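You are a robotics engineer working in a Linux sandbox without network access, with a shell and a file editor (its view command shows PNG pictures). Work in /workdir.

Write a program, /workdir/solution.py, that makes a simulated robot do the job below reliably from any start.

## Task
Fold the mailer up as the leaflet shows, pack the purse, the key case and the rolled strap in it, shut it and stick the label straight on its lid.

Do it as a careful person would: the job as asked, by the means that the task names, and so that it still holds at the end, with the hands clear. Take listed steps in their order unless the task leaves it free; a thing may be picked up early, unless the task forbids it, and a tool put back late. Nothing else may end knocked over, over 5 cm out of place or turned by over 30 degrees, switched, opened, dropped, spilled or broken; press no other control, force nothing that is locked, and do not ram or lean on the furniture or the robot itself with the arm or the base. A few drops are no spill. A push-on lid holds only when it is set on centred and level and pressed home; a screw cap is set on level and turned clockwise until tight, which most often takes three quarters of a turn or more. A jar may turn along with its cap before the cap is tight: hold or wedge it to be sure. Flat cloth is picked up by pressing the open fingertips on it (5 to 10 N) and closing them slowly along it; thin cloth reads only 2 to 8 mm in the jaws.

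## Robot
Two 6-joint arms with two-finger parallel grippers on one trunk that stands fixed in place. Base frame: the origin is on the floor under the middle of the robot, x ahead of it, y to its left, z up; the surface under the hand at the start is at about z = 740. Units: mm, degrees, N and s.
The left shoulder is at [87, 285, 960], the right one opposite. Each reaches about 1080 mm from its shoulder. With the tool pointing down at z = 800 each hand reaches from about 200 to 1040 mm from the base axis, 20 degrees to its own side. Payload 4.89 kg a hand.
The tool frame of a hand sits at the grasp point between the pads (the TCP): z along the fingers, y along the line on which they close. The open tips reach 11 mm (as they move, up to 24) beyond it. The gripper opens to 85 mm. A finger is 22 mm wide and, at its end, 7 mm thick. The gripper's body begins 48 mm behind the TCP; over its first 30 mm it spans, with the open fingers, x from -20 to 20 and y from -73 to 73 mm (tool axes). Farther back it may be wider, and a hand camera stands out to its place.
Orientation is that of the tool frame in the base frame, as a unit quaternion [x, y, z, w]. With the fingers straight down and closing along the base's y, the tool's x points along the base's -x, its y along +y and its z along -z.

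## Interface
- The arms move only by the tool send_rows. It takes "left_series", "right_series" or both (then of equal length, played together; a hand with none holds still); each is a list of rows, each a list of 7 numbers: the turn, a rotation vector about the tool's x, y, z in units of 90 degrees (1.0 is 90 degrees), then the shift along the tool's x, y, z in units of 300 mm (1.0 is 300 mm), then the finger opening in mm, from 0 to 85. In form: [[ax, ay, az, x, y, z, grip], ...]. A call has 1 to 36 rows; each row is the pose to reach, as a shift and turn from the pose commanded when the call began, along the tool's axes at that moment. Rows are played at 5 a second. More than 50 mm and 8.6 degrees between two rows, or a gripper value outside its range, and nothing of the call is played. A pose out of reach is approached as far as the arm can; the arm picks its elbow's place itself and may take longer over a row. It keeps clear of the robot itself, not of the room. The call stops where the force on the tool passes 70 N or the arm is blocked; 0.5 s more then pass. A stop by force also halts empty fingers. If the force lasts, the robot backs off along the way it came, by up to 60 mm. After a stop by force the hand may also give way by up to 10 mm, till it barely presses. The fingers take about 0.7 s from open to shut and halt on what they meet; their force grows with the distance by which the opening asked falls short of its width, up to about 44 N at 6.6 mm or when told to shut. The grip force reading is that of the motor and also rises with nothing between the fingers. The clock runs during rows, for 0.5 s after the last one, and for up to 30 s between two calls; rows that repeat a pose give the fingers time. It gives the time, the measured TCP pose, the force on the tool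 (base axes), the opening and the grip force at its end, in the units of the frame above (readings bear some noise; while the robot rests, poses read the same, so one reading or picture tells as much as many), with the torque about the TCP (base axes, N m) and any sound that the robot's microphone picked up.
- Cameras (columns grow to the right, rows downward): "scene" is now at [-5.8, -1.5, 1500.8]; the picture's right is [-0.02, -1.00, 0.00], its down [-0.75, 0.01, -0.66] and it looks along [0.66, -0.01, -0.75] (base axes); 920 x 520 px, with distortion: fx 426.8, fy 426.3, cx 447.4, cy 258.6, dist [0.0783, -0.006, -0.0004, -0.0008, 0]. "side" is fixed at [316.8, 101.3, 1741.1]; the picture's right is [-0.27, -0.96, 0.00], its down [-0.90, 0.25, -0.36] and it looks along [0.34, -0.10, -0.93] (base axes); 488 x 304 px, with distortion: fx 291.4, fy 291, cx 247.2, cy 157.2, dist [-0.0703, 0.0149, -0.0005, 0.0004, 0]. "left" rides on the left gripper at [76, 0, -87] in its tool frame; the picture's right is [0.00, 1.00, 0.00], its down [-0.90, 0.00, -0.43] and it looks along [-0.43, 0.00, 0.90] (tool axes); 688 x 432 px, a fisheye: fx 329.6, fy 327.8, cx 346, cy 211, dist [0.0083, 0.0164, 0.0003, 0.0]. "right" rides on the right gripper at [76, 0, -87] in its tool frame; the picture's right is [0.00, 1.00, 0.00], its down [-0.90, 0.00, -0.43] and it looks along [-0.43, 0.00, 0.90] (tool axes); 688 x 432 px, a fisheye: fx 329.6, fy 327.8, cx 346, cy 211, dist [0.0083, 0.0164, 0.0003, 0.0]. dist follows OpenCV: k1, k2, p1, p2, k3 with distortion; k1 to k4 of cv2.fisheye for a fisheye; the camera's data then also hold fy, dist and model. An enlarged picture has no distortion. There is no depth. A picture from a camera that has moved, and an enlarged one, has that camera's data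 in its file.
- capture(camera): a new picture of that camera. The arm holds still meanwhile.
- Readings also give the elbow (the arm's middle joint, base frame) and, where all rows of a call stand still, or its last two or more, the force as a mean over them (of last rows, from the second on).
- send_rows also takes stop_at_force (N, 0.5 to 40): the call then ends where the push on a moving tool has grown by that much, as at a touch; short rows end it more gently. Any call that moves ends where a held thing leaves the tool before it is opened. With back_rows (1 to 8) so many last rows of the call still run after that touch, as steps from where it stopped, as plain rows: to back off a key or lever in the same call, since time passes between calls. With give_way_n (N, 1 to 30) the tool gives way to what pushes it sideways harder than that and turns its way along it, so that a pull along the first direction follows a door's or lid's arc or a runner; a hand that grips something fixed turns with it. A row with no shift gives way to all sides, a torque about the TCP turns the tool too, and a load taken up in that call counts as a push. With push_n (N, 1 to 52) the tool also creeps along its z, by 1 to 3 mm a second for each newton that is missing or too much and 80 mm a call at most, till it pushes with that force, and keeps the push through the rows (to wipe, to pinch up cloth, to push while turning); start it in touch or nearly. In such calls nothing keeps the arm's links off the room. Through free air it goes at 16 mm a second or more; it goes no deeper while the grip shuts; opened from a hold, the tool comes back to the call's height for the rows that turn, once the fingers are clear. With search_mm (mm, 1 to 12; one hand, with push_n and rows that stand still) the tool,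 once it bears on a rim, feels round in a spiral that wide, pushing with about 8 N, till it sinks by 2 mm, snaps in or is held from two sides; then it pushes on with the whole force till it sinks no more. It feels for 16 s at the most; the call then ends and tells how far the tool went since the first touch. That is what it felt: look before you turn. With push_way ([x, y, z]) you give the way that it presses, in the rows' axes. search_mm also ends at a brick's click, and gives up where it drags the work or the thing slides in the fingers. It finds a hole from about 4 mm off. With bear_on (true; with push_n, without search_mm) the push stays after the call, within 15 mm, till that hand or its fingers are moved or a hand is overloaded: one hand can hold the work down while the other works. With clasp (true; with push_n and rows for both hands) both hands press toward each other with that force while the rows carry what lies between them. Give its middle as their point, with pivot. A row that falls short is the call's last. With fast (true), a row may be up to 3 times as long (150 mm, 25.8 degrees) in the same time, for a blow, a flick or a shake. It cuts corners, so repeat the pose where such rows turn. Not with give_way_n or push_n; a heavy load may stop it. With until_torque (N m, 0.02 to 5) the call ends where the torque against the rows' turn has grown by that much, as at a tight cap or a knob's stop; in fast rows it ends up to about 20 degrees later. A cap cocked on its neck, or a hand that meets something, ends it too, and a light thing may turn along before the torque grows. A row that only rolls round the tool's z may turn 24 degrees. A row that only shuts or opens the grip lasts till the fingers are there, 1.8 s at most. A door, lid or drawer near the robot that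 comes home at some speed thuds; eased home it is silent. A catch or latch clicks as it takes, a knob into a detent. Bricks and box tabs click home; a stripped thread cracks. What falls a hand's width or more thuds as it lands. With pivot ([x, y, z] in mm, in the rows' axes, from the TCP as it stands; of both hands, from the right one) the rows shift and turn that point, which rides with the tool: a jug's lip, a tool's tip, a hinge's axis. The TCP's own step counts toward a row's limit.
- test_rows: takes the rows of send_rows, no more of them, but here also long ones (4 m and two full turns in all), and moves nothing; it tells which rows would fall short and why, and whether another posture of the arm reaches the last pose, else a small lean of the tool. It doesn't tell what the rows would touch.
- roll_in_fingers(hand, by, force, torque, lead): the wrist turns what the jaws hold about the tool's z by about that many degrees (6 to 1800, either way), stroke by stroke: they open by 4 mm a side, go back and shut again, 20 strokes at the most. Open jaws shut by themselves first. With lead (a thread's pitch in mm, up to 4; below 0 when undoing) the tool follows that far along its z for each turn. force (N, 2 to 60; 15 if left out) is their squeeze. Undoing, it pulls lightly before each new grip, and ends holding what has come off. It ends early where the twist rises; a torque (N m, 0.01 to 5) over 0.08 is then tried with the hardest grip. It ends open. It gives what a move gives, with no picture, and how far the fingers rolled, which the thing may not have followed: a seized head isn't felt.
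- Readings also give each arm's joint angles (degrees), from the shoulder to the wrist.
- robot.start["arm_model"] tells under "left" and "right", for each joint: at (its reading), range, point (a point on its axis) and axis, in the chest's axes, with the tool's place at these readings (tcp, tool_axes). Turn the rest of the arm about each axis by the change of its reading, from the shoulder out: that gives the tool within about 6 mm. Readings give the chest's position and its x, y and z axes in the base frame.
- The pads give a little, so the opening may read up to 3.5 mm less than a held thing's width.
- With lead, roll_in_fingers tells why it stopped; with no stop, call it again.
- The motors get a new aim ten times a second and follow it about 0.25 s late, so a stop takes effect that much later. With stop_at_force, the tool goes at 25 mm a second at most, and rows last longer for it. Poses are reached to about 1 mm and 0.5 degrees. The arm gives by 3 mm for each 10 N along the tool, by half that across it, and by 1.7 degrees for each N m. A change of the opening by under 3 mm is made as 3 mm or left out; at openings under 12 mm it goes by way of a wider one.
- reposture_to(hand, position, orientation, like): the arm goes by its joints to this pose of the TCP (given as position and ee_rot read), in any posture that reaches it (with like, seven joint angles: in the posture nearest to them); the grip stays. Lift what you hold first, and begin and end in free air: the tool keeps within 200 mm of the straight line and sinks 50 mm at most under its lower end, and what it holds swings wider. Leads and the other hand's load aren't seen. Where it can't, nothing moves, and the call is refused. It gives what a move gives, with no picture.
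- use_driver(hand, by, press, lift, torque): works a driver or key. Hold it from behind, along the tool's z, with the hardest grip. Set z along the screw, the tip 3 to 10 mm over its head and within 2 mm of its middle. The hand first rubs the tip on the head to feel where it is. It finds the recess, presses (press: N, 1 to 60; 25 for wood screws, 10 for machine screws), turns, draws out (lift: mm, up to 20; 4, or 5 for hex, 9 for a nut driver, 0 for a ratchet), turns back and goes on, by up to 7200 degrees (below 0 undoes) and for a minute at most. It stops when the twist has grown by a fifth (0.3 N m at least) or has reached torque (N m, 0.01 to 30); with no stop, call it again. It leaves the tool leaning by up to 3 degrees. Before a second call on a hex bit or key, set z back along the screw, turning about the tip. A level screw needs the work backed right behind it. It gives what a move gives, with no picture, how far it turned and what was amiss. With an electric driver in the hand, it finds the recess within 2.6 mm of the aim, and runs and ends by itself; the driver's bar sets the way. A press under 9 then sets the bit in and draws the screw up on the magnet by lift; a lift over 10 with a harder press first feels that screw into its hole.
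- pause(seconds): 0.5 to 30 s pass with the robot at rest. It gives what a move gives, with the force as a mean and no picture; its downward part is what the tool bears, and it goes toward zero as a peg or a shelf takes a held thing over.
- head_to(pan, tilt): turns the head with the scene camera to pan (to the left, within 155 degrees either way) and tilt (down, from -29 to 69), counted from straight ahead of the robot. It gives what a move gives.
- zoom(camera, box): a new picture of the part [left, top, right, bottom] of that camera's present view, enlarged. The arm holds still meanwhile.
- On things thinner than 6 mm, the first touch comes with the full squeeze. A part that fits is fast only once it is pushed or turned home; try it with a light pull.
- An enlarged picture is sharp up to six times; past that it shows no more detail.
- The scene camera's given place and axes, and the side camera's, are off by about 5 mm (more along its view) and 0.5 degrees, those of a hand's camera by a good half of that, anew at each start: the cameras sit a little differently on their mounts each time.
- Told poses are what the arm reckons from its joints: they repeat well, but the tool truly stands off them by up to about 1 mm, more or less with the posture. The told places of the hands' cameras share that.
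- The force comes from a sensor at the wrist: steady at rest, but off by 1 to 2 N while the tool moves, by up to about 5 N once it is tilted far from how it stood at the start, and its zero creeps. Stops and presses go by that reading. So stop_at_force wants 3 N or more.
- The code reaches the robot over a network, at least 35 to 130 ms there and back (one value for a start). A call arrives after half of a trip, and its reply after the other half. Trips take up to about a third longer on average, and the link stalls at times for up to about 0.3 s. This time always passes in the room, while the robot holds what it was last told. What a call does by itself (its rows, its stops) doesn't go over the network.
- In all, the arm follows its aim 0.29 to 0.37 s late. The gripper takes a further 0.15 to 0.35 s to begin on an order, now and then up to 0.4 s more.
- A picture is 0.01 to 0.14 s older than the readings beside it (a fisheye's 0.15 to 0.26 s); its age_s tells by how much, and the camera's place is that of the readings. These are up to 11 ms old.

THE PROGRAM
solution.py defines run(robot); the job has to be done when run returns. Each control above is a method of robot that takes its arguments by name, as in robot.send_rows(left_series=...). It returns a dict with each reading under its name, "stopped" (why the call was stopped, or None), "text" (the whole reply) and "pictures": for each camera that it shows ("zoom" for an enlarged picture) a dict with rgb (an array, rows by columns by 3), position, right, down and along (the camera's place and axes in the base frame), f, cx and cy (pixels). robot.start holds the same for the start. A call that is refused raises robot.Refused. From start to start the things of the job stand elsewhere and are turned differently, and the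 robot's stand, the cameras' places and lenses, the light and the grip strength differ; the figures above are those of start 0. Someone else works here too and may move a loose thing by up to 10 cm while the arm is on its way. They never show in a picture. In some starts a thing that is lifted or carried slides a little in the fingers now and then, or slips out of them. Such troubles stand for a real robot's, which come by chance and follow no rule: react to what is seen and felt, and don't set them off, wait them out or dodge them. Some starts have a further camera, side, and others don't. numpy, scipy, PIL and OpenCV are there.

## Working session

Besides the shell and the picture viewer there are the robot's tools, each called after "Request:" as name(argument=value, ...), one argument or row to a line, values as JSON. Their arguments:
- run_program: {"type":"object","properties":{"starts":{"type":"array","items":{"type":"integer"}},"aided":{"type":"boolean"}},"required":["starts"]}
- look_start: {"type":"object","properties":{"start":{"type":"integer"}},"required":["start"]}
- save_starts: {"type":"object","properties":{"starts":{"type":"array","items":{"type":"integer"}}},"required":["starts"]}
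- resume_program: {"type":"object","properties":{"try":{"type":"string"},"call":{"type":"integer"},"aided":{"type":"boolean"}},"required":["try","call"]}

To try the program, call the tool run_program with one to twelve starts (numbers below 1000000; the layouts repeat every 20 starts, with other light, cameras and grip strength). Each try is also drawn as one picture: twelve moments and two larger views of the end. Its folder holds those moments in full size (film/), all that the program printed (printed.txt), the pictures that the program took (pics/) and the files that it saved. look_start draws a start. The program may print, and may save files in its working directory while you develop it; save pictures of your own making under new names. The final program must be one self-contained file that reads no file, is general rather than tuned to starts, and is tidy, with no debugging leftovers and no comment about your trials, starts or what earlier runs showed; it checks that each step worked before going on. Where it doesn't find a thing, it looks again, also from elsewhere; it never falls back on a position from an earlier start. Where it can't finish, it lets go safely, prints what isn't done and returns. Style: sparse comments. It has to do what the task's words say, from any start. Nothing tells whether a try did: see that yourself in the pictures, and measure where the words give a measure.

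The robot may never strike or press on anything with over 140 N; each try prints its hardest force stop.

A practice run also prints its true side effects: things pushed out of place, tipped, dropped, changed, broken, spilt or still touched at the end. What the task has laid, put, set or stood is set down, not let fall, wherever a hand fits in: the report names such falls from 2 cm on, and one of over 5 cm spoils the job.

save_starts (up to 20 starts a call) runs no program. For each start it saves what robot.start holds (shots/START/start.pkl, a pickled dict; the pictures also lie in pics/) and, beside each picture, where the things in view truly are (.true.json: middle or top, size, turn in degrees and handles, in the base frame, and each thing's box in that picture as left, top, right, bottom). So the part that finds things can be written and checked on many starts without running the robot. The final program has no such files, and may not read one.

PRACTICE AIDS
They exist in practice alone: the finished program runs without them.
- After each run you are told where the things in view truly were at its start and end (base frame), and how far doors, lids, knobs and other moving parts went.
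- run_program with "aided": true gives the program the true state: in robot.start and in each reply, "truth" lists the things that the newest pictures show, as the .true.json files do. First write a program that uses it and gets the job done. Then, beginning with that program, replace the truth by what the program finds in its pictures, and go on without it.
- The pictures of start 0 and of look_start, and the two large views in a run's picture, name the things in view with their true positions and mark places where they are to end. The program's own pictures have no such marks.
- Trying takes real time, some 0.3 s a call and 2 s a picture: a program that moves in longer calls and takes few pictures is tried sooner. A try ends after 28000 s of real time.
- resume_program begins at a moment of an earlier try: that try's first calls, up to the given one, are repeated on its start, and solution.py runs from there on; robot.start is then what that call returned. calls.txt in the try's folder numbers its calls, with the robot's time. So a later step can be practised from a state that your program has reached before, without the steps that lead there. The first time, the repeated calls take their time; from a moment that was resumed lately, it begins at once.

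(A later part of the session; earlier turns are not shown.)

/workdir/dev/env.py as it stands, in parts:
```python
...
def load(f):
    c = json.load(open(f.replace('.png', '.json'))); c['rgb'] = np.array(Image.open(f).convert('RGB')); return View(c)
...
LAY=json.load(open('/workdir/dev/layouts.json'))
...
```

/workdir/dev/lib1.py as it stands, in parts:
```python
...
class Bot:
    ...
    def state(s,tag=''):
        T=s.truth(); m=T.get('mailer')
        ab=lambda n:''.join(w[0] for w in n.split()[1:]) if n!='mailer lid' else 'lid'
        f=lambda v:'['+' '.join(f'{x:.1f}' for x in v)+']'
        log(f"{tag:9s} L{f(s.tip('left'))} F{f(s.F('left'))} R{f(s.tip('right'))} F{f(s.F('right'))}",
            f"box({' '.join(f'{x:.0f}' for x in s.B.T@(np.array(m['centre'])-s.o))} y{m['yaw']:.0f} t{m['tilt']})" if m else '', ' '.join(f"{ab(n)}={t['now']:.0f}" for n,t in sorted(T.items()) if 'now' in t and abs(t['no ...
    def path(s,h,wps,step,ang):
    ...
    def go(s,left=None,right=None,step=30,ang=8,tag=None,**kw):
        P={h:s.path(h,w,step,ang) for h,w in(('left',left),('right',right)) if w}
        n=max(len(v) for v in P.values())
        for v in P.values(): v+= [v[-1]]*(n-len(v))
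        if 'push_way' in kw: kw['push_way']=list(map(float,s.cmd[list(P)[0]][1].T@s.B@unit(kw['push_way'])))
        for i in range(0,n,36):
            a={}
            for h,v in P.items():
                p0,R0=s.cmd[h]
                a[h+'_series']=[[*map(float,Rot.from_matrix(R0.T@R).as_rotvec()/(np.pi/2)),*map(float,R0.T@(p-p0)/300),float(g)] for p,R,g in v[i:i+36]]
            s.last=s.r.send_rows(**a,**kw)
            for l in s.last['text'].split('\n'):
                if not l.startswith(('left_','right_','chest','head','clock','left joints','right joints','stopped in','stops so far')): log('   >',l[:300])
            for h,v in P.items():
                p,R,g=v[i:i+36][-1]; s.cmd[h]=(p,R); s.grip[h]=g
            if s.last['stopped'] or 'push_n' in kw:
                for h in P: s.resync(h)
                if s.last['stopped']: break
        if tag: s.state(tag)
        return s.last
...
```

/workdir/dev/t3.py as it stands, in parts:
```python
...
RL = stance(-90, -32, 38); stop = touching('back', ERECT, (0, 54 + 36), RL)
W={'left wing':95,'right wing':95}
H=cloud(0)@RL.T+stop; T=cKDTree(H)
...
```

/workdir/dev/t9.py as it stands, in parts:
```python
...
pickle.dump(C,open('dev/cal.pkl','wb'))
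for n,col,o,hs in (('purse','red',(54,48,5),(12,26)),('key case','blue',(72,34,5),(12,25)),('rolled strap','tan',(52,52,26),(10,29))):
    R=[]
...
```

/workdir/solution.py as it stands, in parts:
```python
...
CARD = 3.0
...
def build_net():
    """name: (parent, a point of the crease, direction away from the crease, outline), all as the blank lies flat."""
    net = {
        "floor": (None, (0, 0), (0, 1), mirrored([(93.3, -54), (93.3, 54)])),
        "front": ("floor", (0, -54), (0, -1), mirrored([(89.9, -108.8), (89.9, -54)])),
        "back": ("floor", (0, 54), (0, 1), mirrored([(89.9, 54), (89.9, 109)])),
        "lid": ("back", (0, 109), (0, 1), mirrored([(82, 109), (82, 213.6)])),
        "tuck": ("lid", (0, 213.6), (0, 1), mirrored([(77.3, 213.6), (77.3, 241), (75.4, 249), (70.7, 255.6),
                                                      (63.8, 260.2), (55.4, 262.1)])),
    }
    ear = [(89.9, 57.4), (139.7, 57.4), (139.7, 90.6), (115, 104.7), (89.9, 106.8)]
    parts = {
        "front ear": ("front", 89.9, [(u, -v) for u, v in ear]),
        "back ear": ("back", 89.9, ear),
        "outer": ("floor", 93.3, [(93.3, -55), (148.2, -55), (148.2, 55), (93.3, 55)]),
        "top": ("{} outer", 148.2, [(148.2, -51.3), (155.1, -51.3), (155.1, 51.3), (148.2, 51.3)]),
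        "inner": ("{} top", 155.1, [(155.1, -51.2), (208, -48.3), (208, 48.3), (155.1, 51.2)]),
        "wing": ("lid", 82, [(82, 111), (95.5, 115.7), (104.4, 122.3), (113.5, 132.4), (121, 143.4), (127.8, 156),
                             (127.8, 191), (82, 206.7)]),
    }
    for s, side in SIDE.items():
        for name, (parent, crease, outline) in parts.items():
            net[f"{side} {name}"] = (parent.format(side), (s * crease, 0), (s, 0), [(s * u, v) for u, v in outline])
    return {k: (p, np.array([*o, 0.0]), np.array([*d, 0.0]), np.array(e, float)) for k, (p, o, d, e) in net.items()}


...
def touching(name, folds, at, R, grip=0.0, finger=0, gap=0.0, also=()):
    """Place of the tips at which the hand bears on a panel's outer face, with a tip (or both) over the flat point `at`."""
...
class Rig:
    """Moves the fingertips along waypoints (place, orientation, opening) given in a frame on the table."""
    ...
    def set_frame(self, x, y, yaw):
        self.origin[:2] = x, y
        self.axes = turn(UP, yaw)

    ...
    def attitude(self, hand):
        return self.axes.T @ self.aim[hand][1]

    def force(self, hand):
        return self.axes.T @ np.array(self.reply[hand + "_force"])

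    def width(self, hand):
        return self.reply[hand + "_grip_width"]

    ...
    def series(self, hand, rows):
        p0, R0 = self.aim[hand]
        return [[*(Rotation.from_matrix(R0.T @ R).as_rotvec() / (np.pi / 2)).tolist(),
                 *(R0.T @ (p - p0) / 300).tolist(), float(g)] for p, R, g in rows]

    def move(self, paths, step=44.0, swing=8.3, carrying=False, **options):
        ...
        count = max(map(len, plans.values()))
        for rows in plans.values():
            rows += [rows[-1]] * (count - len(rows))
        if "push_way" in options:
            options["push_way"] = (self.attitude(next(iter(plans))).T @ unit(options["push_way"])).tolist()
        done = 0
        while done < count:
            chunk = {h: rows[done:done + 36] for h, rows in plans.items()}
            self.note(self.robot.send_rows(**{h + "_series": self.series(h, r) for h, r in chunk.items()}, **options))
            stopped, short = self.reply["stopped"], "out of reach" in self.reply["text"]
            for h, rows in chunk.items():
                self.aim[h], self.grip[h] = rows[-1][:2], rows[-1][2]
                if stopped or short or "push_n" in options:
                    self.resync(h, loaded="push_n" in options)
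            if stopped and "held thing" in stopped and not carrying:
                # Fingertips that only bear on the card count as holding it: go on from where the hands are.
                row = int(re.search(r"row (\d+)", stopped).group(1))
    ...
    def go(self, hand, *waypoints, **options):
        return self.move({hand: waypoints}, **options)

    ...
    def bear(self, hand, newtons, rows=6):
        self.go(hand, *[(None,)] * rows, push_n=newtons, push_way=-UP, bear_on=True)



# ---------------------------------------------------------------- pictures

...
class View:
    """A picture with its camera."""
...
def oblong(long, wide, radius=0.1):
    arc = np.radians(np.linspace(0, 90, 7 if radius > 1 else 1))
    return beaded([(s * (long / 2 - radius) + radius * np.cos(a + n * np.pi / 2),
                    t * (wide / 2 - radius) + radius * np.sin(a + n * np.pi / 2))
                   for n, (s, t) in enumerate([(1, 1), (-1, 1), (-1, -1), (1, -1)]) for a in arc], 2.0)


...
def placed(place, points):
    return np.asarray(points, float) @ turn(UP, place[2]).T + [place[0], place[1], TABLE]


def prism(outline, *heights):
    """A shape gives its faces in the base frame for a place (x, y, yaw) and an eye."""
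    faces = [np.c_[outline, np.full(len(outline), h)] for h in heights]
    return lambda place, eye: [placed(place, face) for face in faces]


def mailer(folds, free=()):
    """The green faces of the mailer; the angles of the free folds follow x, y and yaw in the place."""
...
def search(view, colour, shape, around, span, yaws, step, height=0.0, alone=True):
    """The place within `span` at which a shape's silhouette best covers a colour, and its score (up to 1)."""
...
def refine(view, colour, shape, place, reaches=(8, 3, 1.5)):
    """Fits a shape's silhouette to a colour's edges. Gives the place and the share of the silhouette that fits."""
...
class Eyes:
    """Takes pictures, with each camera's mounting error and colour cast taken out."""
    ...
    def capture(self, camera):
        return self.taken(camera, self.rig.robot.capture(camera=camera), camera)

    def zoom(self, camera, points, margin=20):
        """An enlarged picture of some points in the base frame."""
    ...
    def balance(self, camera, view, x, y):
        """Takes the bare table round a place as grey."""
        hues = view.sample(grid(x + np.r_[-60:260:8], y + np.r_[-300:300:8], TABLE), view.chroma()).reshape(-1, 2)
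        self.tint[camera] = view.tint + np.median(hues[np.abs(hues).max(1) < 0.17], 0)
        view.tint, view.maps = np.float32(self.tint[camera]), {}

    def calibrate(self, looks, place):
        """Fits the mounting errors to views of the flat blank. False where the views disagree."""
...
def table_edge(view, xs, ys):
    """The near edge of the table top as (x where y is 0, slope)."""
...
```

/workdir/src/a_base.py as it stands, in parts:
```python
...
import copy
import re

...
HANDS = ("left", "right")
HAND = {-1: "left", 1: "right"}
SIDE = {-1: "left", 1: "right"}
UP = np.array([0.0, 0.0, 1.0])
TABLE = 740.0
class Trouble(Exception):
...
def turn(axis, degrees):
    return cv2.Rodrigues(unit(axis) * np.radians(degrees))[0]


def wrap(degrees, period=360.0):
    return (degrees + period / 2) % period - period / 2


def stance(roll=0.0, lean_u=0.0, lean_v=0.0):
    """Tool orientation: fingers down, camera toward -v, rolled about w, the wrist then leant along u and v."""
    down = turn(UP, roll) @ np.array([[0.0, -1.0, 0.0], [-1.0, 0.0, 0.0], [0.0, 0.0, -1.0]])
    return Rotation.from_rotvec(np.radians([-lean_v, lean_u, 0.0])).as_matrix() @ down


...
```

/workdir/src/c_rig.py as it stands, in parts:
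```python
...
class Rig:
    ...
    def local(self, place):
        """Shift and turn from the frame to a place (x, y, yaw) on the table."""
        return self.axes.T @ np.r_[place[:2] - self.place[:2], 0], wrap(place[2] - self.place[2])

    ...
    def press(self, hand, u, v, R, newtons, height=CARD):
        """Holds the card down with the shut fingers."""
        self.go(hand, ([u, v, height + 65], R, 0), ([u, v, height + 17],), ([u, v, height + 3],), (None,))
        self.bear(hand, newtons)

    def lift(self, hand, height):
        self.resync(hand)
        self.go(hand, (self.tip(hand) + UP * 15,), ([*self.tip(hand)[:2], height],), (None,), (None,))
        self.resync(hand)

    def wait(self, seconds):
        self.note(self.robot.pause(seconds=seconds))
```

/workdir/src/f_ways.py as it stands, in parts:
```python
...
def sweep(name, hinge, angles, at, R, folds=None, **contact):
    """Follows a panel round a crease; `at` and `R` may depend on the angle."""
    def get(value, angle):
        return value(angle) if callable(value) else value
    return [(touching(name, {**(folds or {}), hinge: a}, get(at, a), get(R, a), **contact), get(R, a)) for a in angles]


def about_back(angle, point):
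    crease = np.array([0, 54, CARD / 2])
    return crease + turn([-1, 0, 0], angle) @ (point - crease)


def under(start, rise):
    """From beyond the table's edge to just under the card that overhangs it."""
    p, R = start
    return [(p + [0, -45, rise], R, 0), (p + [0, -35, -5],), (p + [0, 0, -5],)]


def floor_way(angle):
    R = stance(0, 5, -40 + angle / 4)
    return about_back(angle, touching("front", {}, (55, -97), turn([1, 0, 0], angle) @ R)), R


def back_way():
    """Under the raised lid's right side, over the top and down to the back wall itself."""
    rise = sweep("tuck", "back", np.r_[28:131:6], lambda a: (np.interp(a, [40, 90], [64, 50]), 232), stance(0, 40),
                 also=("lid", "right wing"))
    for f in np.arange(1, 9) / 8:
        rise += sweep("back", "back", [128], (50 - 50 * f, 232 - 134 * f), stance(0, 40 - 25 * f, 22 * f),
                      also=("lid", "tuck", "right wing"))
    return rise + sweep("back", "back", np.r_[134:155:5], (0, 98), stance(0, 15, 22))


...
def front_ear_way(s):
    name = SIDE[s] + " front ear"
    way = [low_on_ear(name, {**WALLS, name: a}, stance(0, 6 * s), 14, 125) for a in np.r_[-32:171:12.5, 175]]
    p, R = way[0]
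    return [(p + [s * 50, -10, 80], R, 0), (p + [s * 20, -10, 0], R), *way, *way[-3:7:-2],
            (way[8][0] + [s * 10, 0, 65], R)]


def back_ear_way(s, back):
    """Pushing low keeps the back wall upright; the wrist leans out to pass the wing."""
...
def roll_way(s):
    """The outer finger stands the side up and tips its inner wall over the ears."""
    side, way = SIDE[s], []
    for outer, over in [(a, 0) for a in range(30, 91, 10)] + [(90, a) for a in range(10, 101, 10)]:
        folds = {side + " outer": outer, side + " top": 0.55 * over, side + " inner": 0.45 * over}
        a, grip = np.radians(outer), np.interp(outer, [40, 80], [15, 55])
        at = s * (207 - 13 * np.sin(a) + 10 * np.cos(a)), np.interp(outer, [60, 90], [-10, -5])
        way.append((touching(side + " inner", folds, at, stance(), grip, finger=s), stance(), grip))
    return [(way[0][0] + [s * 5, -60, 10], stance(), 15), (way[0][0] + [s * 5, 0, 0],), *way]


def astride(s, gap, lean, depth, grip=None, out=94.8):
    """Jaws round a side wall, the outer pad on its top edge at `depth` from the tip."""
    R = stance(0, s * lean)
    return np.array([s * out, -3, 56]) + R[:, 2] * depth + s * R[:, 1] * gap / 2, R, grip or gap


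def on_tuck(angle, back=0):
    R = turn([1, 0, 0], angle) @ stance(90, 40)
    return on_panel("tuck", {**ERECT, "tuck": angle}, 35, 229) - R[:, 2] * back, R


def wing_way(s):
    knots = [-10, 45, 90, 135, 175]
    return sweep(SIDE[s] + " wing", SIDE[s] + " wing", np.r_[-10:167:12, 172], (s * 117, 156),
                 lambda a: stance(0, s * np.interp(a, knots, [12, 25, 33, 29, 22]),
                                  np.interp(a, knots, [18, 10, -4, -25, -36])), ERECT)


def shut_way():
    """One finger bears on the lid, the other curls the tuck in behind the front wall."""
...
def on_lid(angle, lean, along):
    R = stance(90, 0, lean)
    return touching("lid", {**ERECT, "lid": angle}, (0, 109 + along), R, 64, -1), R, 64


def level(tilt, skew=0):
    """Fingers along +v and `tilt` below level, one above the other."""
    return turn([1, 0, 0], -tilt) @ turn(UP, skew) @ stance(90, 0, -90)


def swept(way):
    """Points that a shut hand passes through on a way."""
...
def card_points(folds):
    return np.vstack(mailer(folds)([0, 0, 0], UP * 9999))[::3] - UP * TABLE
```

```bash
cd /workdir; cat > src/g_job.py <<'E'


# ---------------------------------------------------------------- the job

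Item = namedtuple("Item", "colour outline height width turn spot lean tilt")
ITEMS = {
    "purse": Item("red", oblong(53.5, 46.5, 5), 17, 50, 90, (-38, -14), 0, 9),
    "key case": Item("blue", oblong(70.5, 32.8, 5), 16, 72, 0, (0, 33), -25, 0),
    "rolled strap": Item("tan", oblong(50, 50, 25), 20, 52, None, (35, -15), 0, -9),
}
BOARD, FEEDER = 9, 75
LABEL = oblong(80, 46)
MIDDLE = np.array([680.0, 0, 0])
STILL = [(None,)] * 3


def check(condition, complaint):
    if not condition:
        raise Trouble(complaint)


class Job:
    def __init__(self, robot):
        self.robot = robot
        self.rig = Rig(robot)
        self.eyes = Eyes(self.rig)
        self.folds = {}
        self.holder = 0
        self.edge = self.board = self.label = None

    # ------------------------------------------------------------ looking

    def in_table_frame(self, paths):
        place = self.rig.place
        self.rig.set_frame(0, 0, -90)
        try:
            self.rig.move(paths)
        finally:
            self.rig.set_frame(*place)

    def park(self):
        rig = self.rig
        rig.move({h: [([*rig.tip(h)[:2], max(rig.tip(h)[2], 250)],)] for h in HANDS})
        self.in_table_frame({h: [([s * 420, 540, 310], stance(), 0)] for s, h in HAND.items()})

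    def views(self):
        """Pictures of the whole table, each taken in another way than the last."""
        yield self.eyes.capture("scene")
        self.park()
        yield self.eyes.capture("scene")
        for s, hand in HAND.items():
            self.in_table_frame({hand: [([s * 170, 600, 310],), *STILL]})
            view = self.eyes.capture(hand)
            self.park()
            yield view

    def find(self, name, colour, shape, height, least, period=180, extra=()):
        for view in self.views():
            place, score = search(view, colour, shape, np.r_[MIDDLE, extra], (350, 620),
                                  np.arange(-90 - period / 2, -90 + period / 2, 4), 4, height)
            if score > least:
                return place
        raise Trouble(f"the {name} was not found")

    def find_mailer(self):
        self.rig.set_frame(*self.find("mailer", "green", mailer(self.folds), CARD, 0.4, 360))

    def map_table(self):
        self.board = self.find("board", "wood", prism(oblong(130, 260), BOARD), BOARD, 0.25)
        self.label = self.find("label", "white", prism(LABEL, FEEDER), FEEDER, 0.55)

    def look(self, *free):
        """Makes the mailer's present place the frame, and measures the free folds."""
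        shape = mailer(self.folds, free)
        prior = np.r_[self.rig.place, [self.folds[name] for name in free]]
        for _ in range(3):
            view = self.eyes.zoom("scene", np.vstack(shape(prior, UP))[::10], 45)
            rough = search(view, "green", shape, prior, 120, prior[2] + np.arange(-30, 31, 3), 4, CARD)[0]
            place, share = max((refine(view, "green", shape, p) for p in (prior, rough)), key=lambda fit: fit[1])
            moved, prior = np.linalg.norm(place[:2] - prior[:2]), place
            if moved < 25:
                break
        self.share = share
        check(share > 0.3, "the mailer doesn't look as it should")
        self.rig.set_frame(*place[:3])
        self.folds.update(zip(free, place[3:]))
        return view

    def survey(self):
        rig, eyes = self.rig, self.eyes
        self.park()
        eyes.balance("scene", eyes.capture("scene"), 600, 0)
        self.find_mailer()
        self.look()
        place = rig.place
        points = np.vstack(mailer({})(place, UP))[::10]
        looks = [("scene", eyes.zoom("scene", points))]
        x, y = np.clip(placed(place, [0, 53, 0])[:2], (480, -60), (640, 60))
        for s, hand in HAND.items():
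            for roll in (s, -s):
                self.in_table_frame({hand: [([84 * roll - y, x, 230], stance(90 * roll), 85), *STILL]})
                looks.append((hand, eyes.zoom(hand, points)))
            eyes.balance(hand, looks[-1][1], *place[:2])
            looks[-2][1].tint = looks[-1][1].tint
            self.park()
        check(eyes.calibrate(looks, place), "the cameras don't agree on the blank's place")
        rough = table_edge(eyes.capture("scene"), np.arange(300, place[0] - 50, 1.5), np.arange(-600, 600, 5.0))[0]
        view = eyes.zoom("scene", [[rough, y, TABLE] for y in (-330, 330)], 30)
        self.edge = table_edge(view, rough + np.arange(-15, 15, 0.5), np.arange(-330, 330, 3.0))
        self.map_table()

    # ------------------------------------------------------------ placing the mailer

    def room(self, cloud, place):
        """Clearance between points in the mailer's frame and the things on either side."""
        points = placed(place, cloud) - UP * TABLE
        feeder = np.r_[placed(self.label, [0, 48, 0])[:2], self.label[2]]
        return min((np.abs((points - [*at[:2], 0]) @ turn(UP, at[2])) - half).max(1).min()
                   for at, half in ((self.board, (65, 130, BOARD)), (self.board, (40, 115, 30)),
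                                    (feeder, (60, 71, FEEDER + 1))))

    def spot(self, inset, cloud, skews=(0,), wanted=20):
        """A place `inset` from the table's edge with room for the work, as near as can be to the present one."""
        x, slope = self.edge
        cloud = cloud[cloud[:, 2] < FEEDER + wanted]

        def merit(option):
            skew, place = option
            return min(self.room(cloud, place), wanted) - 0.3 * abs(skew) - 0.01 * abs(place[1] - self.rig.place[1])
        return max([(skew, np.array([x + inset + slope * y, y, skew - 90 - np.degrees(slope)]))
                    for y in np.arange(-140, 180, 4) for skew in skews], key=merit)[1]

    def square(self, goal):
        """Slides the blank to a place under the fingertips of both hands."""
        rig = self.rig
        for _ in range(7):
            shift, spin = rig.local(goal)
            if abs(shift[0]) < 4 and abs(shift[1]) < 2.5 and abs(spin) < 1.5:
                return
            rig.move({h: [([s * 125, 0, 95], stance(0, 0, -12), 0)] for s, h in HAND.items()})
            self.look()
            shift, spin = rig.local(goal)
            rig.move({h: [([s * 125, 0, z], stance(0, 0, -12)) for z in (70, 20, 6, 6)] for s, h in HAND.items()})
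            rig.move({h: [(None,)] * 5 for h in HANDS}, push_n=10, push_way=-UP)
            n = int((np.linalg.norm(shift) + 2.3 * abs(spin)) / 12) + 2
            steps = [(shift * f, turn(UP, spin * f)) for f in 1.2 * np.r_[1:n + 1, n] / n]
            rig.move({h: [(t + Q @ rig.tip(h), Q @ rig.attitude(h)) for t, Q in steps] for h in HANDS},
                     push_n=10, push_way=-UP)
            rig.move({h: [(rig.tip(h) + UP * 10,), (rig.tip(h) + UP * 90,)] for h in HANDS})
            rig.set_frame(*goal)
            self.look()
        raise Trouble("the blank can't be squared up")

    def aside(self, s):
        return [s * 200, -80, 130], stance(), 0

    def release(self):
        s, self.holder = self.holder, 0
        if s:
            tip = self.rig.tip(HAND[s])
            self.rig.go(HAND[s], (tip, None, 10), (tip + [0, -2, 0], None, 28), *STILL[1:], (tip + [s * 15, -4, 70],),
                        self.aside(s))

    def hold(self, s, u=45, height=22, lean=15, opening=44):
        """Pinches the front wall with one hand and leaves the other free."""
        if self.holder == s:
            return
        rig, hand = self.rig, HAND[s]
        rig.go(hand, self.aside(s))
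        self.release()
        self.look()
        at = np.array([s * u, -54, height])
        rig.go(hand, (at + [s * 15, -5, 75], stance(90 * s, lean * s), opening), (at + [0, (24 - opening) / 5, 0],),
               (at, None, 10), (at, None, 0), *STILL)
        check(0.8 < rig.width(hand) < 6, "the front wall isn't between the fingers")
        self.holder = s

    def carry(self, goal, depth=3):
        """Slides the mailer by its front wall until it stands within `depth` of the goal's distance from the edge."""
        rig, hand = self.rig, HAND[self.holder]
        for _ in range(4):
            shift, spin = rig.local(goal)
            if abs(shift[0]) < 5 and abs(shift[1]) < depth and abs(spin) < 2.5:
                return
            Q = turn(UP, spin)
            slipped = rig.go(hand, (shift + Q @ rig.tip(hand), Q @ rig.attitude(hand)), *STILL[1:],
                             step=20, swing=4, carrying=True)
            check(not slipped and rig.width(hand) > 0.8, "the mailer slipped from the fingers")
            rig.set_frame(*goal)
            self.look()
        raise Trouble("the mailer doesn't follow the hand")

    def make_room(self, s, way, skews=(0,)):
        """Has the other hand hold the mailer where one hand can go a way."""
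        self.hold(-s)
        self.carry(self.spot(26.5, np.vstack([card_points(self.folds), swept(way)]), skews, 14))

    # ------------------------------------------------------------ folding

    def lay_square(self):
        self.look()
        self.square(self.spot(80.5, np.vstack([card_points(self.folds), swept(back_way()[:8])])))

    def crease_back(self):
        """The lid can't be lifted off the table, so the floor is tipped up instead and then rocked down."""
        rig = self.rig
        self.lay_square()
        rig.go("right", *under(floor_way(0), 95)[:2])
        rig.press("left", -20, 88, stance(-90, -10, 16), 25)
        rig.go("right", under(floor_way(0), 0)[2], *map(floor_way, np.r_[0:86:5, 88, 80:29:-10]),
               (floor_way(30)[0] + [0, -60, 0],))
        rig.lift("left", 110)
        rig.go("left", ([-45, 35, 110], stance()),
               *[(about_back(a, np.array([-45, 22, CARD])) + UP * (3 + 9 * np.sin(np.radians(a))),)
                 for a in np.r_[56:-1:-7, 0]])
        rig.bear("left", 25)
        rig.lift("left", 70)
        rig.move({h: [self.aside(s)] for s, h in HAND.items()})
        self.folds["back"] = 42
        self.look("back")
        check(self.folds["back"] > 32, "the back crease didn't take")

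    def fold_front(self):
        rig = self.rig
        self.lay_square()
        way = sweep("front", "front", np.r_[0:146:8, 151], (50, -97),
                    lambda a: stance(0, 8, np.interp(a, [110, 160], [-40, -25])))
        rig.go("right", *under(way[0], 60)[:2])
        rig.press("left", -45, 22, stance(0, -12), 40)
        rig.go("right", under(way[0], 0)[2], *way)
        rig.wait(10)
        rig.go("right", *way[-2:7:-2], (way[7][0] + [0, -30, 30],), ([130, -100, 130], stance(0, 20, -20)))
        rig.lift("left", 90)
        self.folds["front"] = 86
        self.look("back")

    def fold_back(self):
        rig, way = self.rig, back_way()
        start, R = way[0]
        rig.go("right", ([170, 100, 170], R), (start + [70, 0, 50],))
        rig.press("left", -175, 0, stance(-90, -12), 35)
        rig.go("right", (start + [35, 0, 0],), *way)
        rig.wait(12)
        rig.go("right", *way[-4:17:-1], *way[15:5:-2], (way[7][0] + [90, 0, 20],), ([190, -40, 170], stance()))
        rig.lift("left", 110)
        self.folds["back"] = 88
        self.look("back")

    def fold_front_ear(self, s):
        way = front_ear_way(s)
        self.make_room(s, way, range(-18, 19, 6))
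        self.rig.go(HAND[s], *way)
        self.folds[SIDE[s] + " front ear"] = 95
        self.look("back")

    def fold_back_ear(self, s):
        self.make_room(s, back_ear_way(s, 85), range(-24, 25, 6))
        self.rig.go(HAND[s], *back_ear_way(s, min(self.folds["back"], 88) - 2), self.aside(s))
        self.folds[SIDE[s] + " back ear"] = 95
        self.look("back")

    def stand_back(self, s):
        """Presses the back wall upright again by a wing."""
        R = stance(0, 25 * s)
        way = sweep(SIDE[s] + " wing", "back", np.r_[self.folds["back"] - 15:88:6, 88], (s * 114, 180), R)
        out = way[0][0] + [s * 55, 0, 10]
        self.rig.go(HAND[s], ([s * 175, 20, 125], R), (out,), *way, *way[-3::-2], (out,), self.aside(s))
        self.look("back")

    def raise_side(self, s):
        side = SIDE[s]
        way = sweep(side + " inner", side + " outer", np.r_[0:91:7.5, 94],
                    lambda a: (s * 189, np.interp(a, [0, 60], [-35, -39])), stance(0, 0, -40))
        self.make_room(s, way)
        self.rig.go(HAND[s], *under(way[0], 80), *way, *way[-3:4:-2], (way[4][0] + [s * 20, -60, 20],), self.aside(s))
        self.folds[side + " outer"] = 45
        self.look(side + " outer")

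    def roll_in(self, s):
        rig, hand, side = self.rig, HAND[s], SIDE[s]
        self.make_room(s, roll_way(s))
        rig.go(hand, *roll_way(s))
        rig.go(hand, astride(s, 44, -3, 10, out=97), astride(s, 36, -7, 22, out=96), astride(s, 26, -12, 32),
               astride(s, 17.5, -14, 35), (None,), step=5, swing=3)
        rig.go(hand, astride(s, 13, 0, 30), astride(s, 13, 0, 24), astride(s, 9.5, 0, 24, 7), *STILL[1:],
               step=5, swing=3)
        rig.go(hand, astride(s, 9.5, 0, 53, 7), step=3)
        rig.go(hand, astride(s, 9.5, 0, 46, 7), astride(s, 9.5, 0, 46, 24), (None,), astride(s, 9.5, 0, -25, 24),
               self.aside(s))
        self.folds.update({name: 90 for name in ERECT if name.startswith(side)})
        self.look("back")

    def set_back(self):
        self.folds = dict(ERECT)
        self.hold(self.holder or -1)
        cloud = np.vstack([card_points(self.folds), *(swept(wing_way(s)) for s in SIDE)])
        self.carry(self.spot(max(80, 500 - self.edge[0]), cloud, wanted=150), 6)
        self.release()

    # ------------------------------------------------------------ packing

    def resting_height(self, place):
        on_board = np.abs(np.r_[place[:2] - self.board[:2], 0] @ turn(UP, self.board[2]))[:2] < (65, 130)
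        return BOARD if on_board.all() else 0

    def sight(self, camera, item, place, rest):
        """An item's place as seen near where it is expected, and the share of its outline that fits."""
        shape = prism(item.outline, rest + 2.5, rest + item.height)
        view = self.eyes.zoom(camera, placed(place, [[0, 0, rest]]), 110)
        rough = search(view, item.colour, shape, place, 110, np.arange(-180, 0, 6), 2.5, rest + 10)[0]
        return refine(view, item.colour, shape, rough, (5, 4, 3))

    def pack(self, name):
        rig, item = self.rig, ITEMS[name]
        self.look()
        place = self.find(name, item.colour, prism(item.outline, 12, BOARD + item.height), 20, 0.3)
        rest = self.resting_height(place)
        level_grip = stance(0, 0, item.lean)
        gate = ([-215, -25, 105], level_grip)
        rig.go("left", gate)
        for _ in range(3):
            at, yaw = rig.local(place)
            at[2] = rest + 6 - 0.04 * item.lean
            R = turn(UP, 0 if item.turn is None else wrap(yaw + item.turn, 180)) @ level_grip
            rig.go("left", (at + UP * 85, R, min(85, item.width + 24)), *STILL[1:])
            before, (place, share) = place, self.sight("left", item, place, rest)
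            check(share > 0.4, f"the {name} isn't where it was")
            if np.linalg.norm(place[:2] - before[:2]) < 12:
                break
        at[:2], yaw = rig.local(place)[0][:2], rig.local(place)[1]
        R = turn(UP, 0 if item.turn is None else wrap(yaw + item.turn, 180)) @ level_grip
        rig.go("left", (at + UP * 55, R), (at + UP * 25,))
        check(not rig.go("left", (at,), stop_at_force=8), f"the fingers came down on the {name}")
        rig.go("left", (None, None, item.width - 9), *STILL)
        check(abs(rig.width("left") - item.width + 2) < 6, f"the {name} isn't between the fingers")
        # Tilting about the outer edge sets that edge down first and keeps the hand off the side wall.
        T = turn([0, 1, 0], item.tilt)
        edge = np.array([item.spot[0] + np.sign(item.tilt) * (item.width / 2 - 4), item.spot[1], CARD])
        to = edge + T @ ([*item.spot, at[2] - rest + CARD] - edge)
        over = [to[0] * 0.7, min(to[1], -10), 100]
        slipped = rig.go("left", (at + UP * 30,), (at + UP * 85,), gate, (over, T @ level_grip),
                         (to + [-to[0] * 0.15, 0, 30],), carrying=True)
        check(not slipped and rig.width("left") > item.width - 8, f"the {name} slipped from the fingers")
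        rig.go("left", (to + UP * 6,), (to - UP * 4,), stop_at_force=4)
        rig.go("left", (rig.tip("left") + UP, None, rig.width("left") + 6), *STILL, (to + T @ UP * 30,),
               (over + UP * 10, level_grip), gate)
        self.look()
        place, share = self.sight("scene", item, np.r_[placed(rig.place, [*item.spot, 0])[:2], 0], CARD)

    # ------------------------------------------------------------ shutting

    def hold_packed(self, s):
        self.hold(s, u=28, height=28, lean=20, opening=30)

    def fold_tuck(self):
        rig = self.rig
        self.hold_packed(-1)
        self.look()
        rig.go("right", (*on_tuck(0, 75), 40), on_tuck(0), (None, None, 10), (None, None, 0), *STILL)
        check(0.8 < rig.width("right") < 6, "the tuck flap isn't between the fingers")
        rig.go("right", *map(on_tuck, np.r_[np.linspace(0, 92, 14), np.linspace(85, 50, 6)]), (None, None, 24),
               *STILL[1:], on_tuck(50, 70))
        rig.go("right", ([200, 0, 200], stance(), 0))
        self.folds["tuck"] = 45
        self.look("tuck")

    def fold_wing(self, s):
        rig, way = self.rig, wing_way(s)
        self.hold_packed(-s)
        self.look()
        start, R = way[0]
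        rig.go(HAND[s], ([s * 190, 0, 150], R, 0), (start + [s * 55, 15, 10],), (start + [0, 10, 0],), *way)
        rig.wait(4)
        rig.go(HAND[s], *way[-3:5:-2], (way[6][0] + [s * 50, 0, 20],), self.aside(s))
        self.folds[SIDE[s] + " wing"] = 95
        self.look()

    def shut(self):
        rig, way = self.rig, shut_way()
        self.release()
        self.look()
        R = stance(-90, -32, 38)
        stop = touching("back", ERECT, (0, 90), R)
        rig.move({"right": [([60, -40, 240], stance(90, 0, 10), 40), (way[0][0] + [0, 8, 25], way[0][1])],
                  "left": [([-190, 20, 130], None, 0), ([-170, 120, 110], R), (stop + [-20, 30, 15],),
                           (stop + [0, 5, 0],), (stop + [0, -4, 0],)]})
        rig.go("right", *way, step=10)
        rig.go("right", on_lid(70, -22, 66), *STILL[1:], step=3)
        rig.go("right", on_lid(80, -24, 70), on_lid(90, -26, 72), on_lid(95, -26, 72), step=5)
        rig.wait(10)
        tip = rig.tip("right")
        rig.move({"right": [(tip + UP * 8,), (tip + [0, -10, 40],), self.aside(1)],
                  "left": [(stop + [-20, 30, 15],), ([-170, 120, 130],), self.aside(-1)]})
        self.folds.update({"lid": 90, "tuck": 92, "left wing": 92, "right wing": 92})
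        self.look()

    # ------------------------------------------------------------ labelling

    def take_label(self):
        """Pinches the edge that overhangs the feeder and peels it up. Gives the skew of the fingers on it."""
        rig, shape = self.rig, prism(LABEL, FEEDER)
        rough = self.find("label", "white", shape, FEEDER, 0.55)
        self.label, share = refine(self.eyes.zoom("scene", placed(rough, [[0, 0, FEEDER]]), 70), "white", shape, rough)
        check(share > 0.6, "the label isn't clear to see")
        rig.set_frame(*self.label)
        at, up = np.array([0, -9, FEEDER - 3.0]), [0, 23, FEEDER] + turn([1, 0, 0], -32) @ [0, -33, 0]
        rig.go("right", ([0, -20, 160], stance(90, 0, -40), 30))
        for skew in (0, -12, 12, -24, 24, -36, 36):
            R = level(32, skew)
            way = [(at - R[:, 2] * 30, R), (at - R[:, 2] * 12,), (at,), (None,)]
            rows = rig.series("right", rig.rows("right", [*way, (up,), (up + [0, -5, 25],)], 150, 25))
            if "fall short" not in self.robot.test_rows(right_series=rows)["text"]:
                break
        else:
            raise Trouble("the label is out of reach")
        rig.go("right", *way)
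        rig.go("right", (at + [0, 1, 9],), (up - UP * 3, None, 10), *STILL[1:], step=4)
        rig.go("right", (up, None, 0), *STILL)
        rig.go("right", (up + [0, -5, 25],), (up + [0, -5, 40],), step=8)
        return skew

    def stick_label(self):
        rig = self.rig
        self.look()
        box = rig.place
        try:
            skew = self.take_label()
        finally:
            rig.set_frame(*box)
        R, far = level(30, skew), np.array([20, 25, LID_TOP])
        touch, low = far + turn([1, 0, 0], -30) @ [0, -33, 0], far + [0, -30.5, 9.5]
        hold = far + [0, -12, 3]
        rig.move({"right": [(touch + UP * 60, R), (touch + UP * 12,), *STILL[1:]],
                  "left": [([-100, 80, 150], stance(0, 0, 30), 44), (hold + [0, 35, 45],)]})
        self.eyes.zoom("scene", placed(box, [far]), 70)
        rig.go("right", (touch,), (low,), (None,), step=2)
        rig.go("left", (hold + UP * 14,), (hold + UP * 3,), (None,))
        rig.bear("left", 10)
        rig.go("right", (low + [0, -2.5, 4.3], None, 10), *STILL)
        rig.shift("right", [0, -24, 3], step=3)
        rig.go("right", ([30, -40, 110],), ([170, -40, 150], stance(90, 10), 0))
        rig.lift("left", 75)
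        for v in (2, -13):
            rig.go("left", ([20, v, 75], stance()), ([20, v, LID_TOP + 3],), (None,))
            rig.bear("left", 10, 4)
            rig.lift("left", 75)
        rig.go("left", ([-90, 0, 90], stance(-90, -20), 0), ([-90, 0, 65],), (None,))
        rig.bear("left", 18)
        for v in (17, 2, -13):
            rig.go("right", ([-12, v, 80], stance(0, 12)), ([-12, v, LID_TOP + 3],), (None,))
            rig.go("right", *[(None,)] * 4, ([52, v, LID_TOP + 3],), step=8, push_n=8, push_way=-UP)
            rig.lift("right", 80)
        rig.go("right", self.aside(1))
        rig.lift("left", 130)
        self.park()
        self.look()

    # ------------------------------------------------------------ the whole

    def steps(self):
        return [("survey the table", self.survey),
                ("crease the back", self.crease_back),
                ("fold up the front wall", self.fold_front),
                ("fold up the back wall", self.fold_back),
                ("fold in the left front ear", self.fold_front_ear, -1),
                ("fold in the left back ear", self.fold_back_ear, -1),
                ("fold in the right front ear", self.fold_front_ear, 1),
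                ("fold in the right back ear", self.fold_back_ear, 1),
                ("stand the back wall upright", self.stand_back, 1),
                ("raise the right side", self.raise_side, 1),
                ("raise the left side", self.raise_side, -1),
                ("roll in the left side", self.roll_in, -1),
                ("roll in the right side", self.roll_in, 1),
                ("move the box back from the edge", self.set_back),
                *[(f"pack the {name}", self.pack, name) for name in ITEMS],
                ("fold the tuck flap", self.fold_tuck),
                ("fold the right wing", self.fold_wing, 1),
                ("fold the left wing", self.fold_wing, -1),
                ("shut the lid", self.shut),
                ("stick on the label", self.stick_label)]
E
sed -i 's/^import re$/import re\nfrom collections import namedtuple/' src/a_base.py
cat > dev/devkit.py <<'E'


import time, pickle, base64, sys, zlib, traceback
np.set_printoptions(precision=1, suppress=True, linewidth=200)
LOG = open('log.txt', 'w')
def log(*a): print(*a, file=LOG, flush=True)
class Counted:
    def __init__(s, robot, n=0): s.r, s.n, s.start, s.Refused, s.truth, s.peak = robot, n, robot.start, robot.Refused, {}, 0
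    def __getattr__(s, k):
        def call(**kw):
            s.n += 1
            out = getattr(s.r, k)(**kw)
            if 'truth' in out and k in ('zoom', 'capture'): s.truth = {t['name']: t for t in out['truth']}; TRUTHS.append((s.n, k, kw.get('camera'), s.truth))
            for l in out['text'].split('\n'):
                if l.startswith('heard') or (k == 'send_rows' and out.get('stopped') and 'stopped' in l.lower() and not l.startswith('stops so')): log(f'    #{s.n} >', l[:150])
            return out
        return call
TRUTHS, LOOKS = [], []
def ab(n): return ''.join(w[0] for w in n.split()[1:]) if n != 'mailer lid' else 'lid'
def hinges(T): return ' '.join(f"{ab(n)}={t['now']:.0f}" for n, t in sorted(T.items()) if 'now' in t and abs(t['now']) > 1.6)
_look = Job.look
def look(self, *free):
    try: return _look(self, *free)
    finally:
        T = self.robot.truth; m = T.get('mailer'); r = self.rig
        err = np.r_[-r.local(np.array([*m['centre'][:2], m['yaw']]))[0][:2], wrap(r.place[2] - m['yaw'])] if m else ''
        LOOKS.append(dict(n=self.robot.n, step=STEP[0], folds=dict(self.folds), place=r.place, free=free, truth=T, fix=dict(self.eyes.fix), tint=dict(self.eyes.tint), npic=len(TRUTHS)))
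        log(f"  look#{self.robot.n} {sys._getframe(1).f_code.co_name} {r.place} err{err} sh{getattr(self,'share',0):.2f}", *[f'{k}~{self.folds[k]:.0f}' for k in free], f"t{m['tilt']}" if m and m['tilt'] else '', '|', hinges(T))
Job.look = look
_move = Rig.move
def move(self, paths, **kw):
    try: return _move(self, paths, **kw)
    finally:
        f = sys._getframe(1)
        while f.f_code.co_name in ('go', 'shift', 'bear', 'press', 'lift', 'in_table_frame'): f = f.f_back
        print(f"#{self.robot.n} t{self.reply['clock']:.0f} {f.f_code.co_name}:{f.f_lineno}", *[f"{h[0].upper()}{self.tip(h, True).round()}F{self.force(h)}w{self.width(h):.1f}" for h in paths], file=MOVES, flush=True)
Rig.move = move
MOVES = open('moves.txt', 'w')
STEP = [0]; STATES = {}
def freeze(job):
    d = {k: v for k, v in job.__dict__.items() if k not in ('robot', 'rig', 'eyes')}
    r = {k: v for k, v in job.rig.__dict__.items() if k != 'robot'}; r['reply'] = {k: v for k, v in r['reply'].items() if k not in ('pictures', 'truth', 'arm_model')}
    e = {k: v for k, v in job.eyes.__dict__.items() if k not in ('rig', 'whole')}
    w = {c: ({k: x for k, x in v.__dict__.items() if k not in ('rgb', 'maps')}, v.rgb.shape) for c, v in job.eyes.whole.items()}
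    return pickle.dumps((job.robot.n, d, r, e, w))
def thaw(robot, blob):
    n, d, r, e, w = pickle.loads(blob)
    job, rig, eyes = Job.__new__(Job), Rig.__new__(Rig), Eyes.__new__(Eyes)
    robot = Counted(robot, n); job.__dict__.update(d, robot=robot, rig=rig, eyes=eyes); rig.__dict__.update(r, robot=robot); eyes.__dict__.update(e, rig=rig, whole={})
    for c, (x, shape) in w.items():
        v = eyes.whole[c] = View.__new__(View); v.__dict__.update(x, rgb=np.zeros(shape, np.uint8), maps={})
    return job
RESUME, LAST = None, 99
def run(robot):
    first, job = (RESUME[0], thaw(robot, zlib.decompress(base64.b64decode(RESUME[1])))) if RESUME else (0, Job(Counted(robot)))
    try:
        for i, (name, step, *args) in enumerate(job.steps()):
            if i < first: continue
            STEP[0] = i; STATES[i] = freeze(job)
            if i > LAST: break
            log(f"== {i} {name} call {job.robot.n} t{job.rig.reply['clock']:.0f}")
            if hasattr(job, 'attempt'):
                if not job.attempt(name, step, *args): log('GAVE UP'); break
            else: step(*args)
        else: log('DONE', job.rig.reply['clock'])
    except Exception as e:
        log('TROUBLE', job.robot.n, repr(e), traceback.format_exc().split('\n')[-5:-2] if not isinstance(e, Trouble) else '')
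        job.eyes.zoom('scene', placed(job.rig.place, [[0, 20, 50]]), 200); log(hinges(job.robot.truth))
    finally:
        pickle.dump(dict(states=STATES, looks=LOOKS, truths=TRUTHS), open('dev.pkl', 'wb'))
E
cat > dev/mk.sh <<'E'
#!/bin/bash
# mk.sh [last step] [run folder, first step]
cd /workdir; cat src/*.py dev/devkit.py > solution.py; echo "LAST = ${1:-99}" >> solution.py
if [ -n "$2" ]; then python3 - "$2" "$3" <<'P'
import sys, pickle, base64, zlib
b = pickle.load(open(f'runs/{sys.argv[1]}/dev.pkl', 'rb'))['states'][int(sys.argv[2])]
open('solution.py', 'a').write(f"RESUME = ({sys.argv[2]}, {base64.b64encode(zlib.compress(b))!r})\n"); print('resume at call', pickle.loads(b)[0])
P
fi
[ -f dev/extra.py ] && cat dev/extra.py >> solution.py
python3 -m py_compile solution.py
E
dev/mk.sh; cat > dev/t11.py <<'E'
exec(open('/workdir/dev/env.py').read())
import time
for k in range(20):
    L=LAY[str(k)]; T=L['T']; j=Job.__new__(Job); j.rig=Rig.__new__(Rig)
    P=lambda n:np.array([*T[n]['centre'][:2],T[n]['yaw']])
    j.board,j.label=P('order board'),P('label'); j.edge=(round((L['xe']-35)/50)*50+35-1.5,0); j.rig.set_frame(*P('mailer'))
    out=[]
    c=np.vstack([card_points({}),swept(back_way()[:8])]); t=time.time(); g=j.spot(80.5,c); out.append(f'A y{g[1]:.0f} r{j.room(c,g):.0f}')
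    c=card_points({}); p=j.rig.place
    out.append('path %.0f/%.0f'%(j.room(c,p),min(j.room(c,p+(g-p)*f) for f in np.linspace(0,1.05,20)))); j.rig.set_frame(*g)
    folds=dict(WALLS)
    def st(tag,way,sk):
        c=np.vstack([card_points(folds),swept(way)]); g=j.spot(26.5,c,sk,14); out.append(f'{tag} y{g[1]:.0f} {g[2]+90:+.0f} r{j.room(c,g):.0f}'); j.rig.set_frame(*g)
    for s in(-1,1):
        st('fe',front_ear_way(s),range(-18,19,6)); st('be',back_ear_way(s,85),range(-24,25,6))
    for s in(1,-1):
        side=SIDE[s]; st('up',sweep(side + " inner", side + " outer", np.r_[0:91:7.5, 94],lambda a: (s * 189, np.interp(a, [0, 60], [-35, -39])), stance(0, 0, -40)),(0,)); folds[side+' outer']=45
    for s in(-1,1): st('ro',roll_way(s),(0,))
    c=np.vstack([card_points(ERECT), *(swept(wing_way(s)) for s in SIDE)]); g=j.spot(max(80,500-j.edge[0]),c,wanted=150); out.append(f'C y{g[1]:.0f} r{j.room(c,g):.0f}')
    print(k,' | '.join(out),'%.1fs'%(time.time()-t))
E
python3 dev/t11.py
```

```text
Traceback (most recent call last):
  File "/workdir/dev/t11.py", line 18, in <module>
    for s in(-1,1): st('ro',roll_way(s),(0,))
                    ~~^^^^^^^^^^^^^^^^^^^^^^^
  File "/workdir/dev/t11.py", line 13, in st
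    c=np.vstack([card_points(folds),swept(way)]); g=j.spot(26.5,c,sk,14); out.append(f'{tag} y{g[1]:.0f} {g[2]+90:+.0f} r{j.room(c,g):.0f}'); j.rig.set_frame(*g)
                                    ~~~~~^^^^^
  File "/workdir/src/f_ways.py", line 130, in swept
    return np.vstack([hand @ R.T + tip for tip, R, *_ in way])
                                           ^^^^^^^^^^
ValueError: not enough values to unpack (expected at least 2, got 1)
```

```bash
cd /workdir; python3 - <<'E'
s=open('src/f_ways.py').read()
s=s.replace("(way[0][0] + [s * 5, 0, 0],), *way]","(way[0][0] + [s * 5, 0, 0], stance()), *way]")
open('src/f_ways.py','w').write(s)
E
python3 dev/t11.py
```

```text
0 A y40 r27 | path 30/27 | fe y40 +0 r26 | be y40 +0 r22 | fe y40 +0 r26 | be y52 +6 r13 | up y52 +0 r15 | up y52 +0 r15 | ro y52 +0 r34 | ro y52 +0 r32 | C y84 r80 6.0s
1 A y120 r23 | path 29/23 | fe y120 +0 r23 | be y120 +0 r18 | fe y120 +0 r23 | be y120 +0 r23 | up y120 +0 r23 | up y120 +0 r23 | ro y120 +0 r47 | ro y120 +0 r70 | C y152 r89 4.9s
2 A y-108 r39 | path 22/22 | fe y-108 +0 r87 | be y-108 +0 r59 | fe y-108 +0 r87 | be y-60 +0 r14 | up y-60 +0 r46 | up y-60 +0 r46 | ro y-60 +0 r69 | ro y-60 +0 r76 | C y8 r80 5.7s
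3 A y-8 r21 | path 23/21 | fe y-8 +0 r20 | be y-8 +0 r17 | fe y-8 +0 r20 | be y-8 +0 r20 | up y-8 +0 r20 | up y-8 +0 r20 | ro y-8 +0 r24 | ro y-8 +0 r66 | C y-8 r100 4.7s
4 A y60 r34 | path 25/25 | fe y60 +0 r44 | be y60 +0 r30 | fe y60 +0 r44 | be y88 +0 r17 | up y88 +0 r62 | up y88 +0 r97 | ro y88 +0 r97 | ro y88 +0 r71 | C y116 r84 4.3s
5 A y16 r43 | path 16/14 | fe y16 +0 r63 | be y16 +0 r36 | fe y16 +0 r63 | be y60 +0 r15 | up y60 +0 r22 | up y60 +0 r22 | ro y60 +0 r39 | ro y60 +0 r69 | C y96 r80 4.3s
6 A y0 r26 | path 21/21 | fe y0 +0 r25 | be y0 +0 r17 | fe y0 +0 r25 | be y0 +0 r21 | up y0 +0 r25 | up y0 +0 r25 | ro y0 +0 r34 | ro y0 +0 r71 | C y52 r72 4.3s
7 A y20 r35 | path 29/29 | fe y20 +0 r76 | be y20 +0 r48 | fe y20 +0 r76 | be y36 +0 r17 | up y36 +0 r77 | up y36 +0 r77 | ro y36 +0 r101 | ro y36 +0 r84 | C y84 r97 5.3s
8 A y-120 r58 | path 67/58 | fe y-120 +0 r111 | be y-120 +0 r74 | fe y-120 +0 r111 | be y-120 +0 r19 | up y-120 +0 r111 | up y-120 +0 r118 | ro y-120 +0 r87 | ro y-120 +0 r105 | C y-32 r102 5.7s
9 A y68 r23 | path 13/13 | fe y68 +0 r66 | be y68 +0 r66 | fe y68 +0 r66 | be y108 +0 r18 | up y108 +0 r70 | up y108 +0 r90 | ro y108 +0 r85 | ro y108 +0 r71 | C y156 r103 5.1s
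10 A y36 r50 | path 31/31 | fe y36 +0 r65 | be y36 +0 r27 | fe y36 +0 r65 | be y36 +0 r65 | up y36 +0 r65 | up y36 +0 r65 | ro y36 +0 r54 | ro y36 +0 r96 | C y24 r110 5.0s
11 A y148 r23 | path 4/2 | fe y148 +0 r23 | be y148 +0 r16 | fe y148 +0 r23 | be y148 +0 r23 | up y148 +0 r23 | up y148 +0 r23 | ro y148 +0 r34 | ro y148 +0 r63 | C y156 r95 4.3s
12 A y-24 r25 | path 26/25 | fe y-24 +0 r26 | be y-24 +0 r19 | fe y-24 +0 r26 | be y-24 +0 r23 | up y-24 +0 r26 | up y-24 +0 r26 | ro y-24 +0 r49 | ro y-24 +0 r61 | C y4 r94 4.0s
13 A y0 r21 | path -20/-20 | fe y0 +0 r79 | be y0 +0 r47 | fe y0 +0 r79 | be y0 +0 r23 | up y0 +0 r79 | up y0 +0 r79 | ro y0 +0 r75 | ro y0 +0 r106 | C y80 r87 4.1s
14 A y68 r36 | path 39/34 | fe y68 +0 r40 | be y68 +0 r27 | fe y68 +0 r40 | be y84 +0 r15 | up y84 +0 r24 | up y84 +0 r24 | ro y84 +0 r50 | ro y84 +0 r71 | C y116 r83 4.5s
15 A y44 r60 | path 50/50 | fe y44 +0 r102 | be y44 +0 r54 | fe y44 +0 r102 | be y64 +0 r17 | up y64 +0 r82 | up y64 +0 r50 | ro y64 +0 r61 | ro y64 +0 r106 | C y144 r86 4.9s
16 A y-76 r35 | path 55/35 | fe y-76 +0 r35 | be y-76 +0 r27 | fe y-76 +0 r35 | be y-76 +0 r29 | up y-76 +0 r35 | up y-76 +0 r35 | ro y-76 +0 r39 | ro y-76 +0 r75 | C y-20 r93 4.5s
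17 A y-32 r20 | path 6/6 | fe y-32 +0 r61 | be y-32 +0 r18 | fe y-32 +0 r61 | be y-24 +0 r16 | up y-24 +0 r61 | up y-24 +0 r61 | ro y-24 +0 r62 | ro y-24 +0 r62 | C y16 r71 4.0s
18 A y72 r79 | path 54/54 | fe y72 +0 r99 | be y72 +0 r40 | fe y72 +0 r99 | be y72 +0 r41 | up y72 +0 r99 | up y72 +0 r99 | ro y72 +0 r106 | ro y72 +0 r99 | C y88 r110 4.2s
19 A y-24 r22 | path 41/21 | fe y-24 +0 r62 | be y-24 +0 r22 | fe y-24 +0 r62 | be y24 +0 r15 | up y24 +0 r15 | up y24 +0 r15 | ro y24 +0 r55 | ro y24 +0 r64 | C y52 r72 4.7s
```

```bash
cd /workdir; dev/mk.sh
```

```text
(no output)
```

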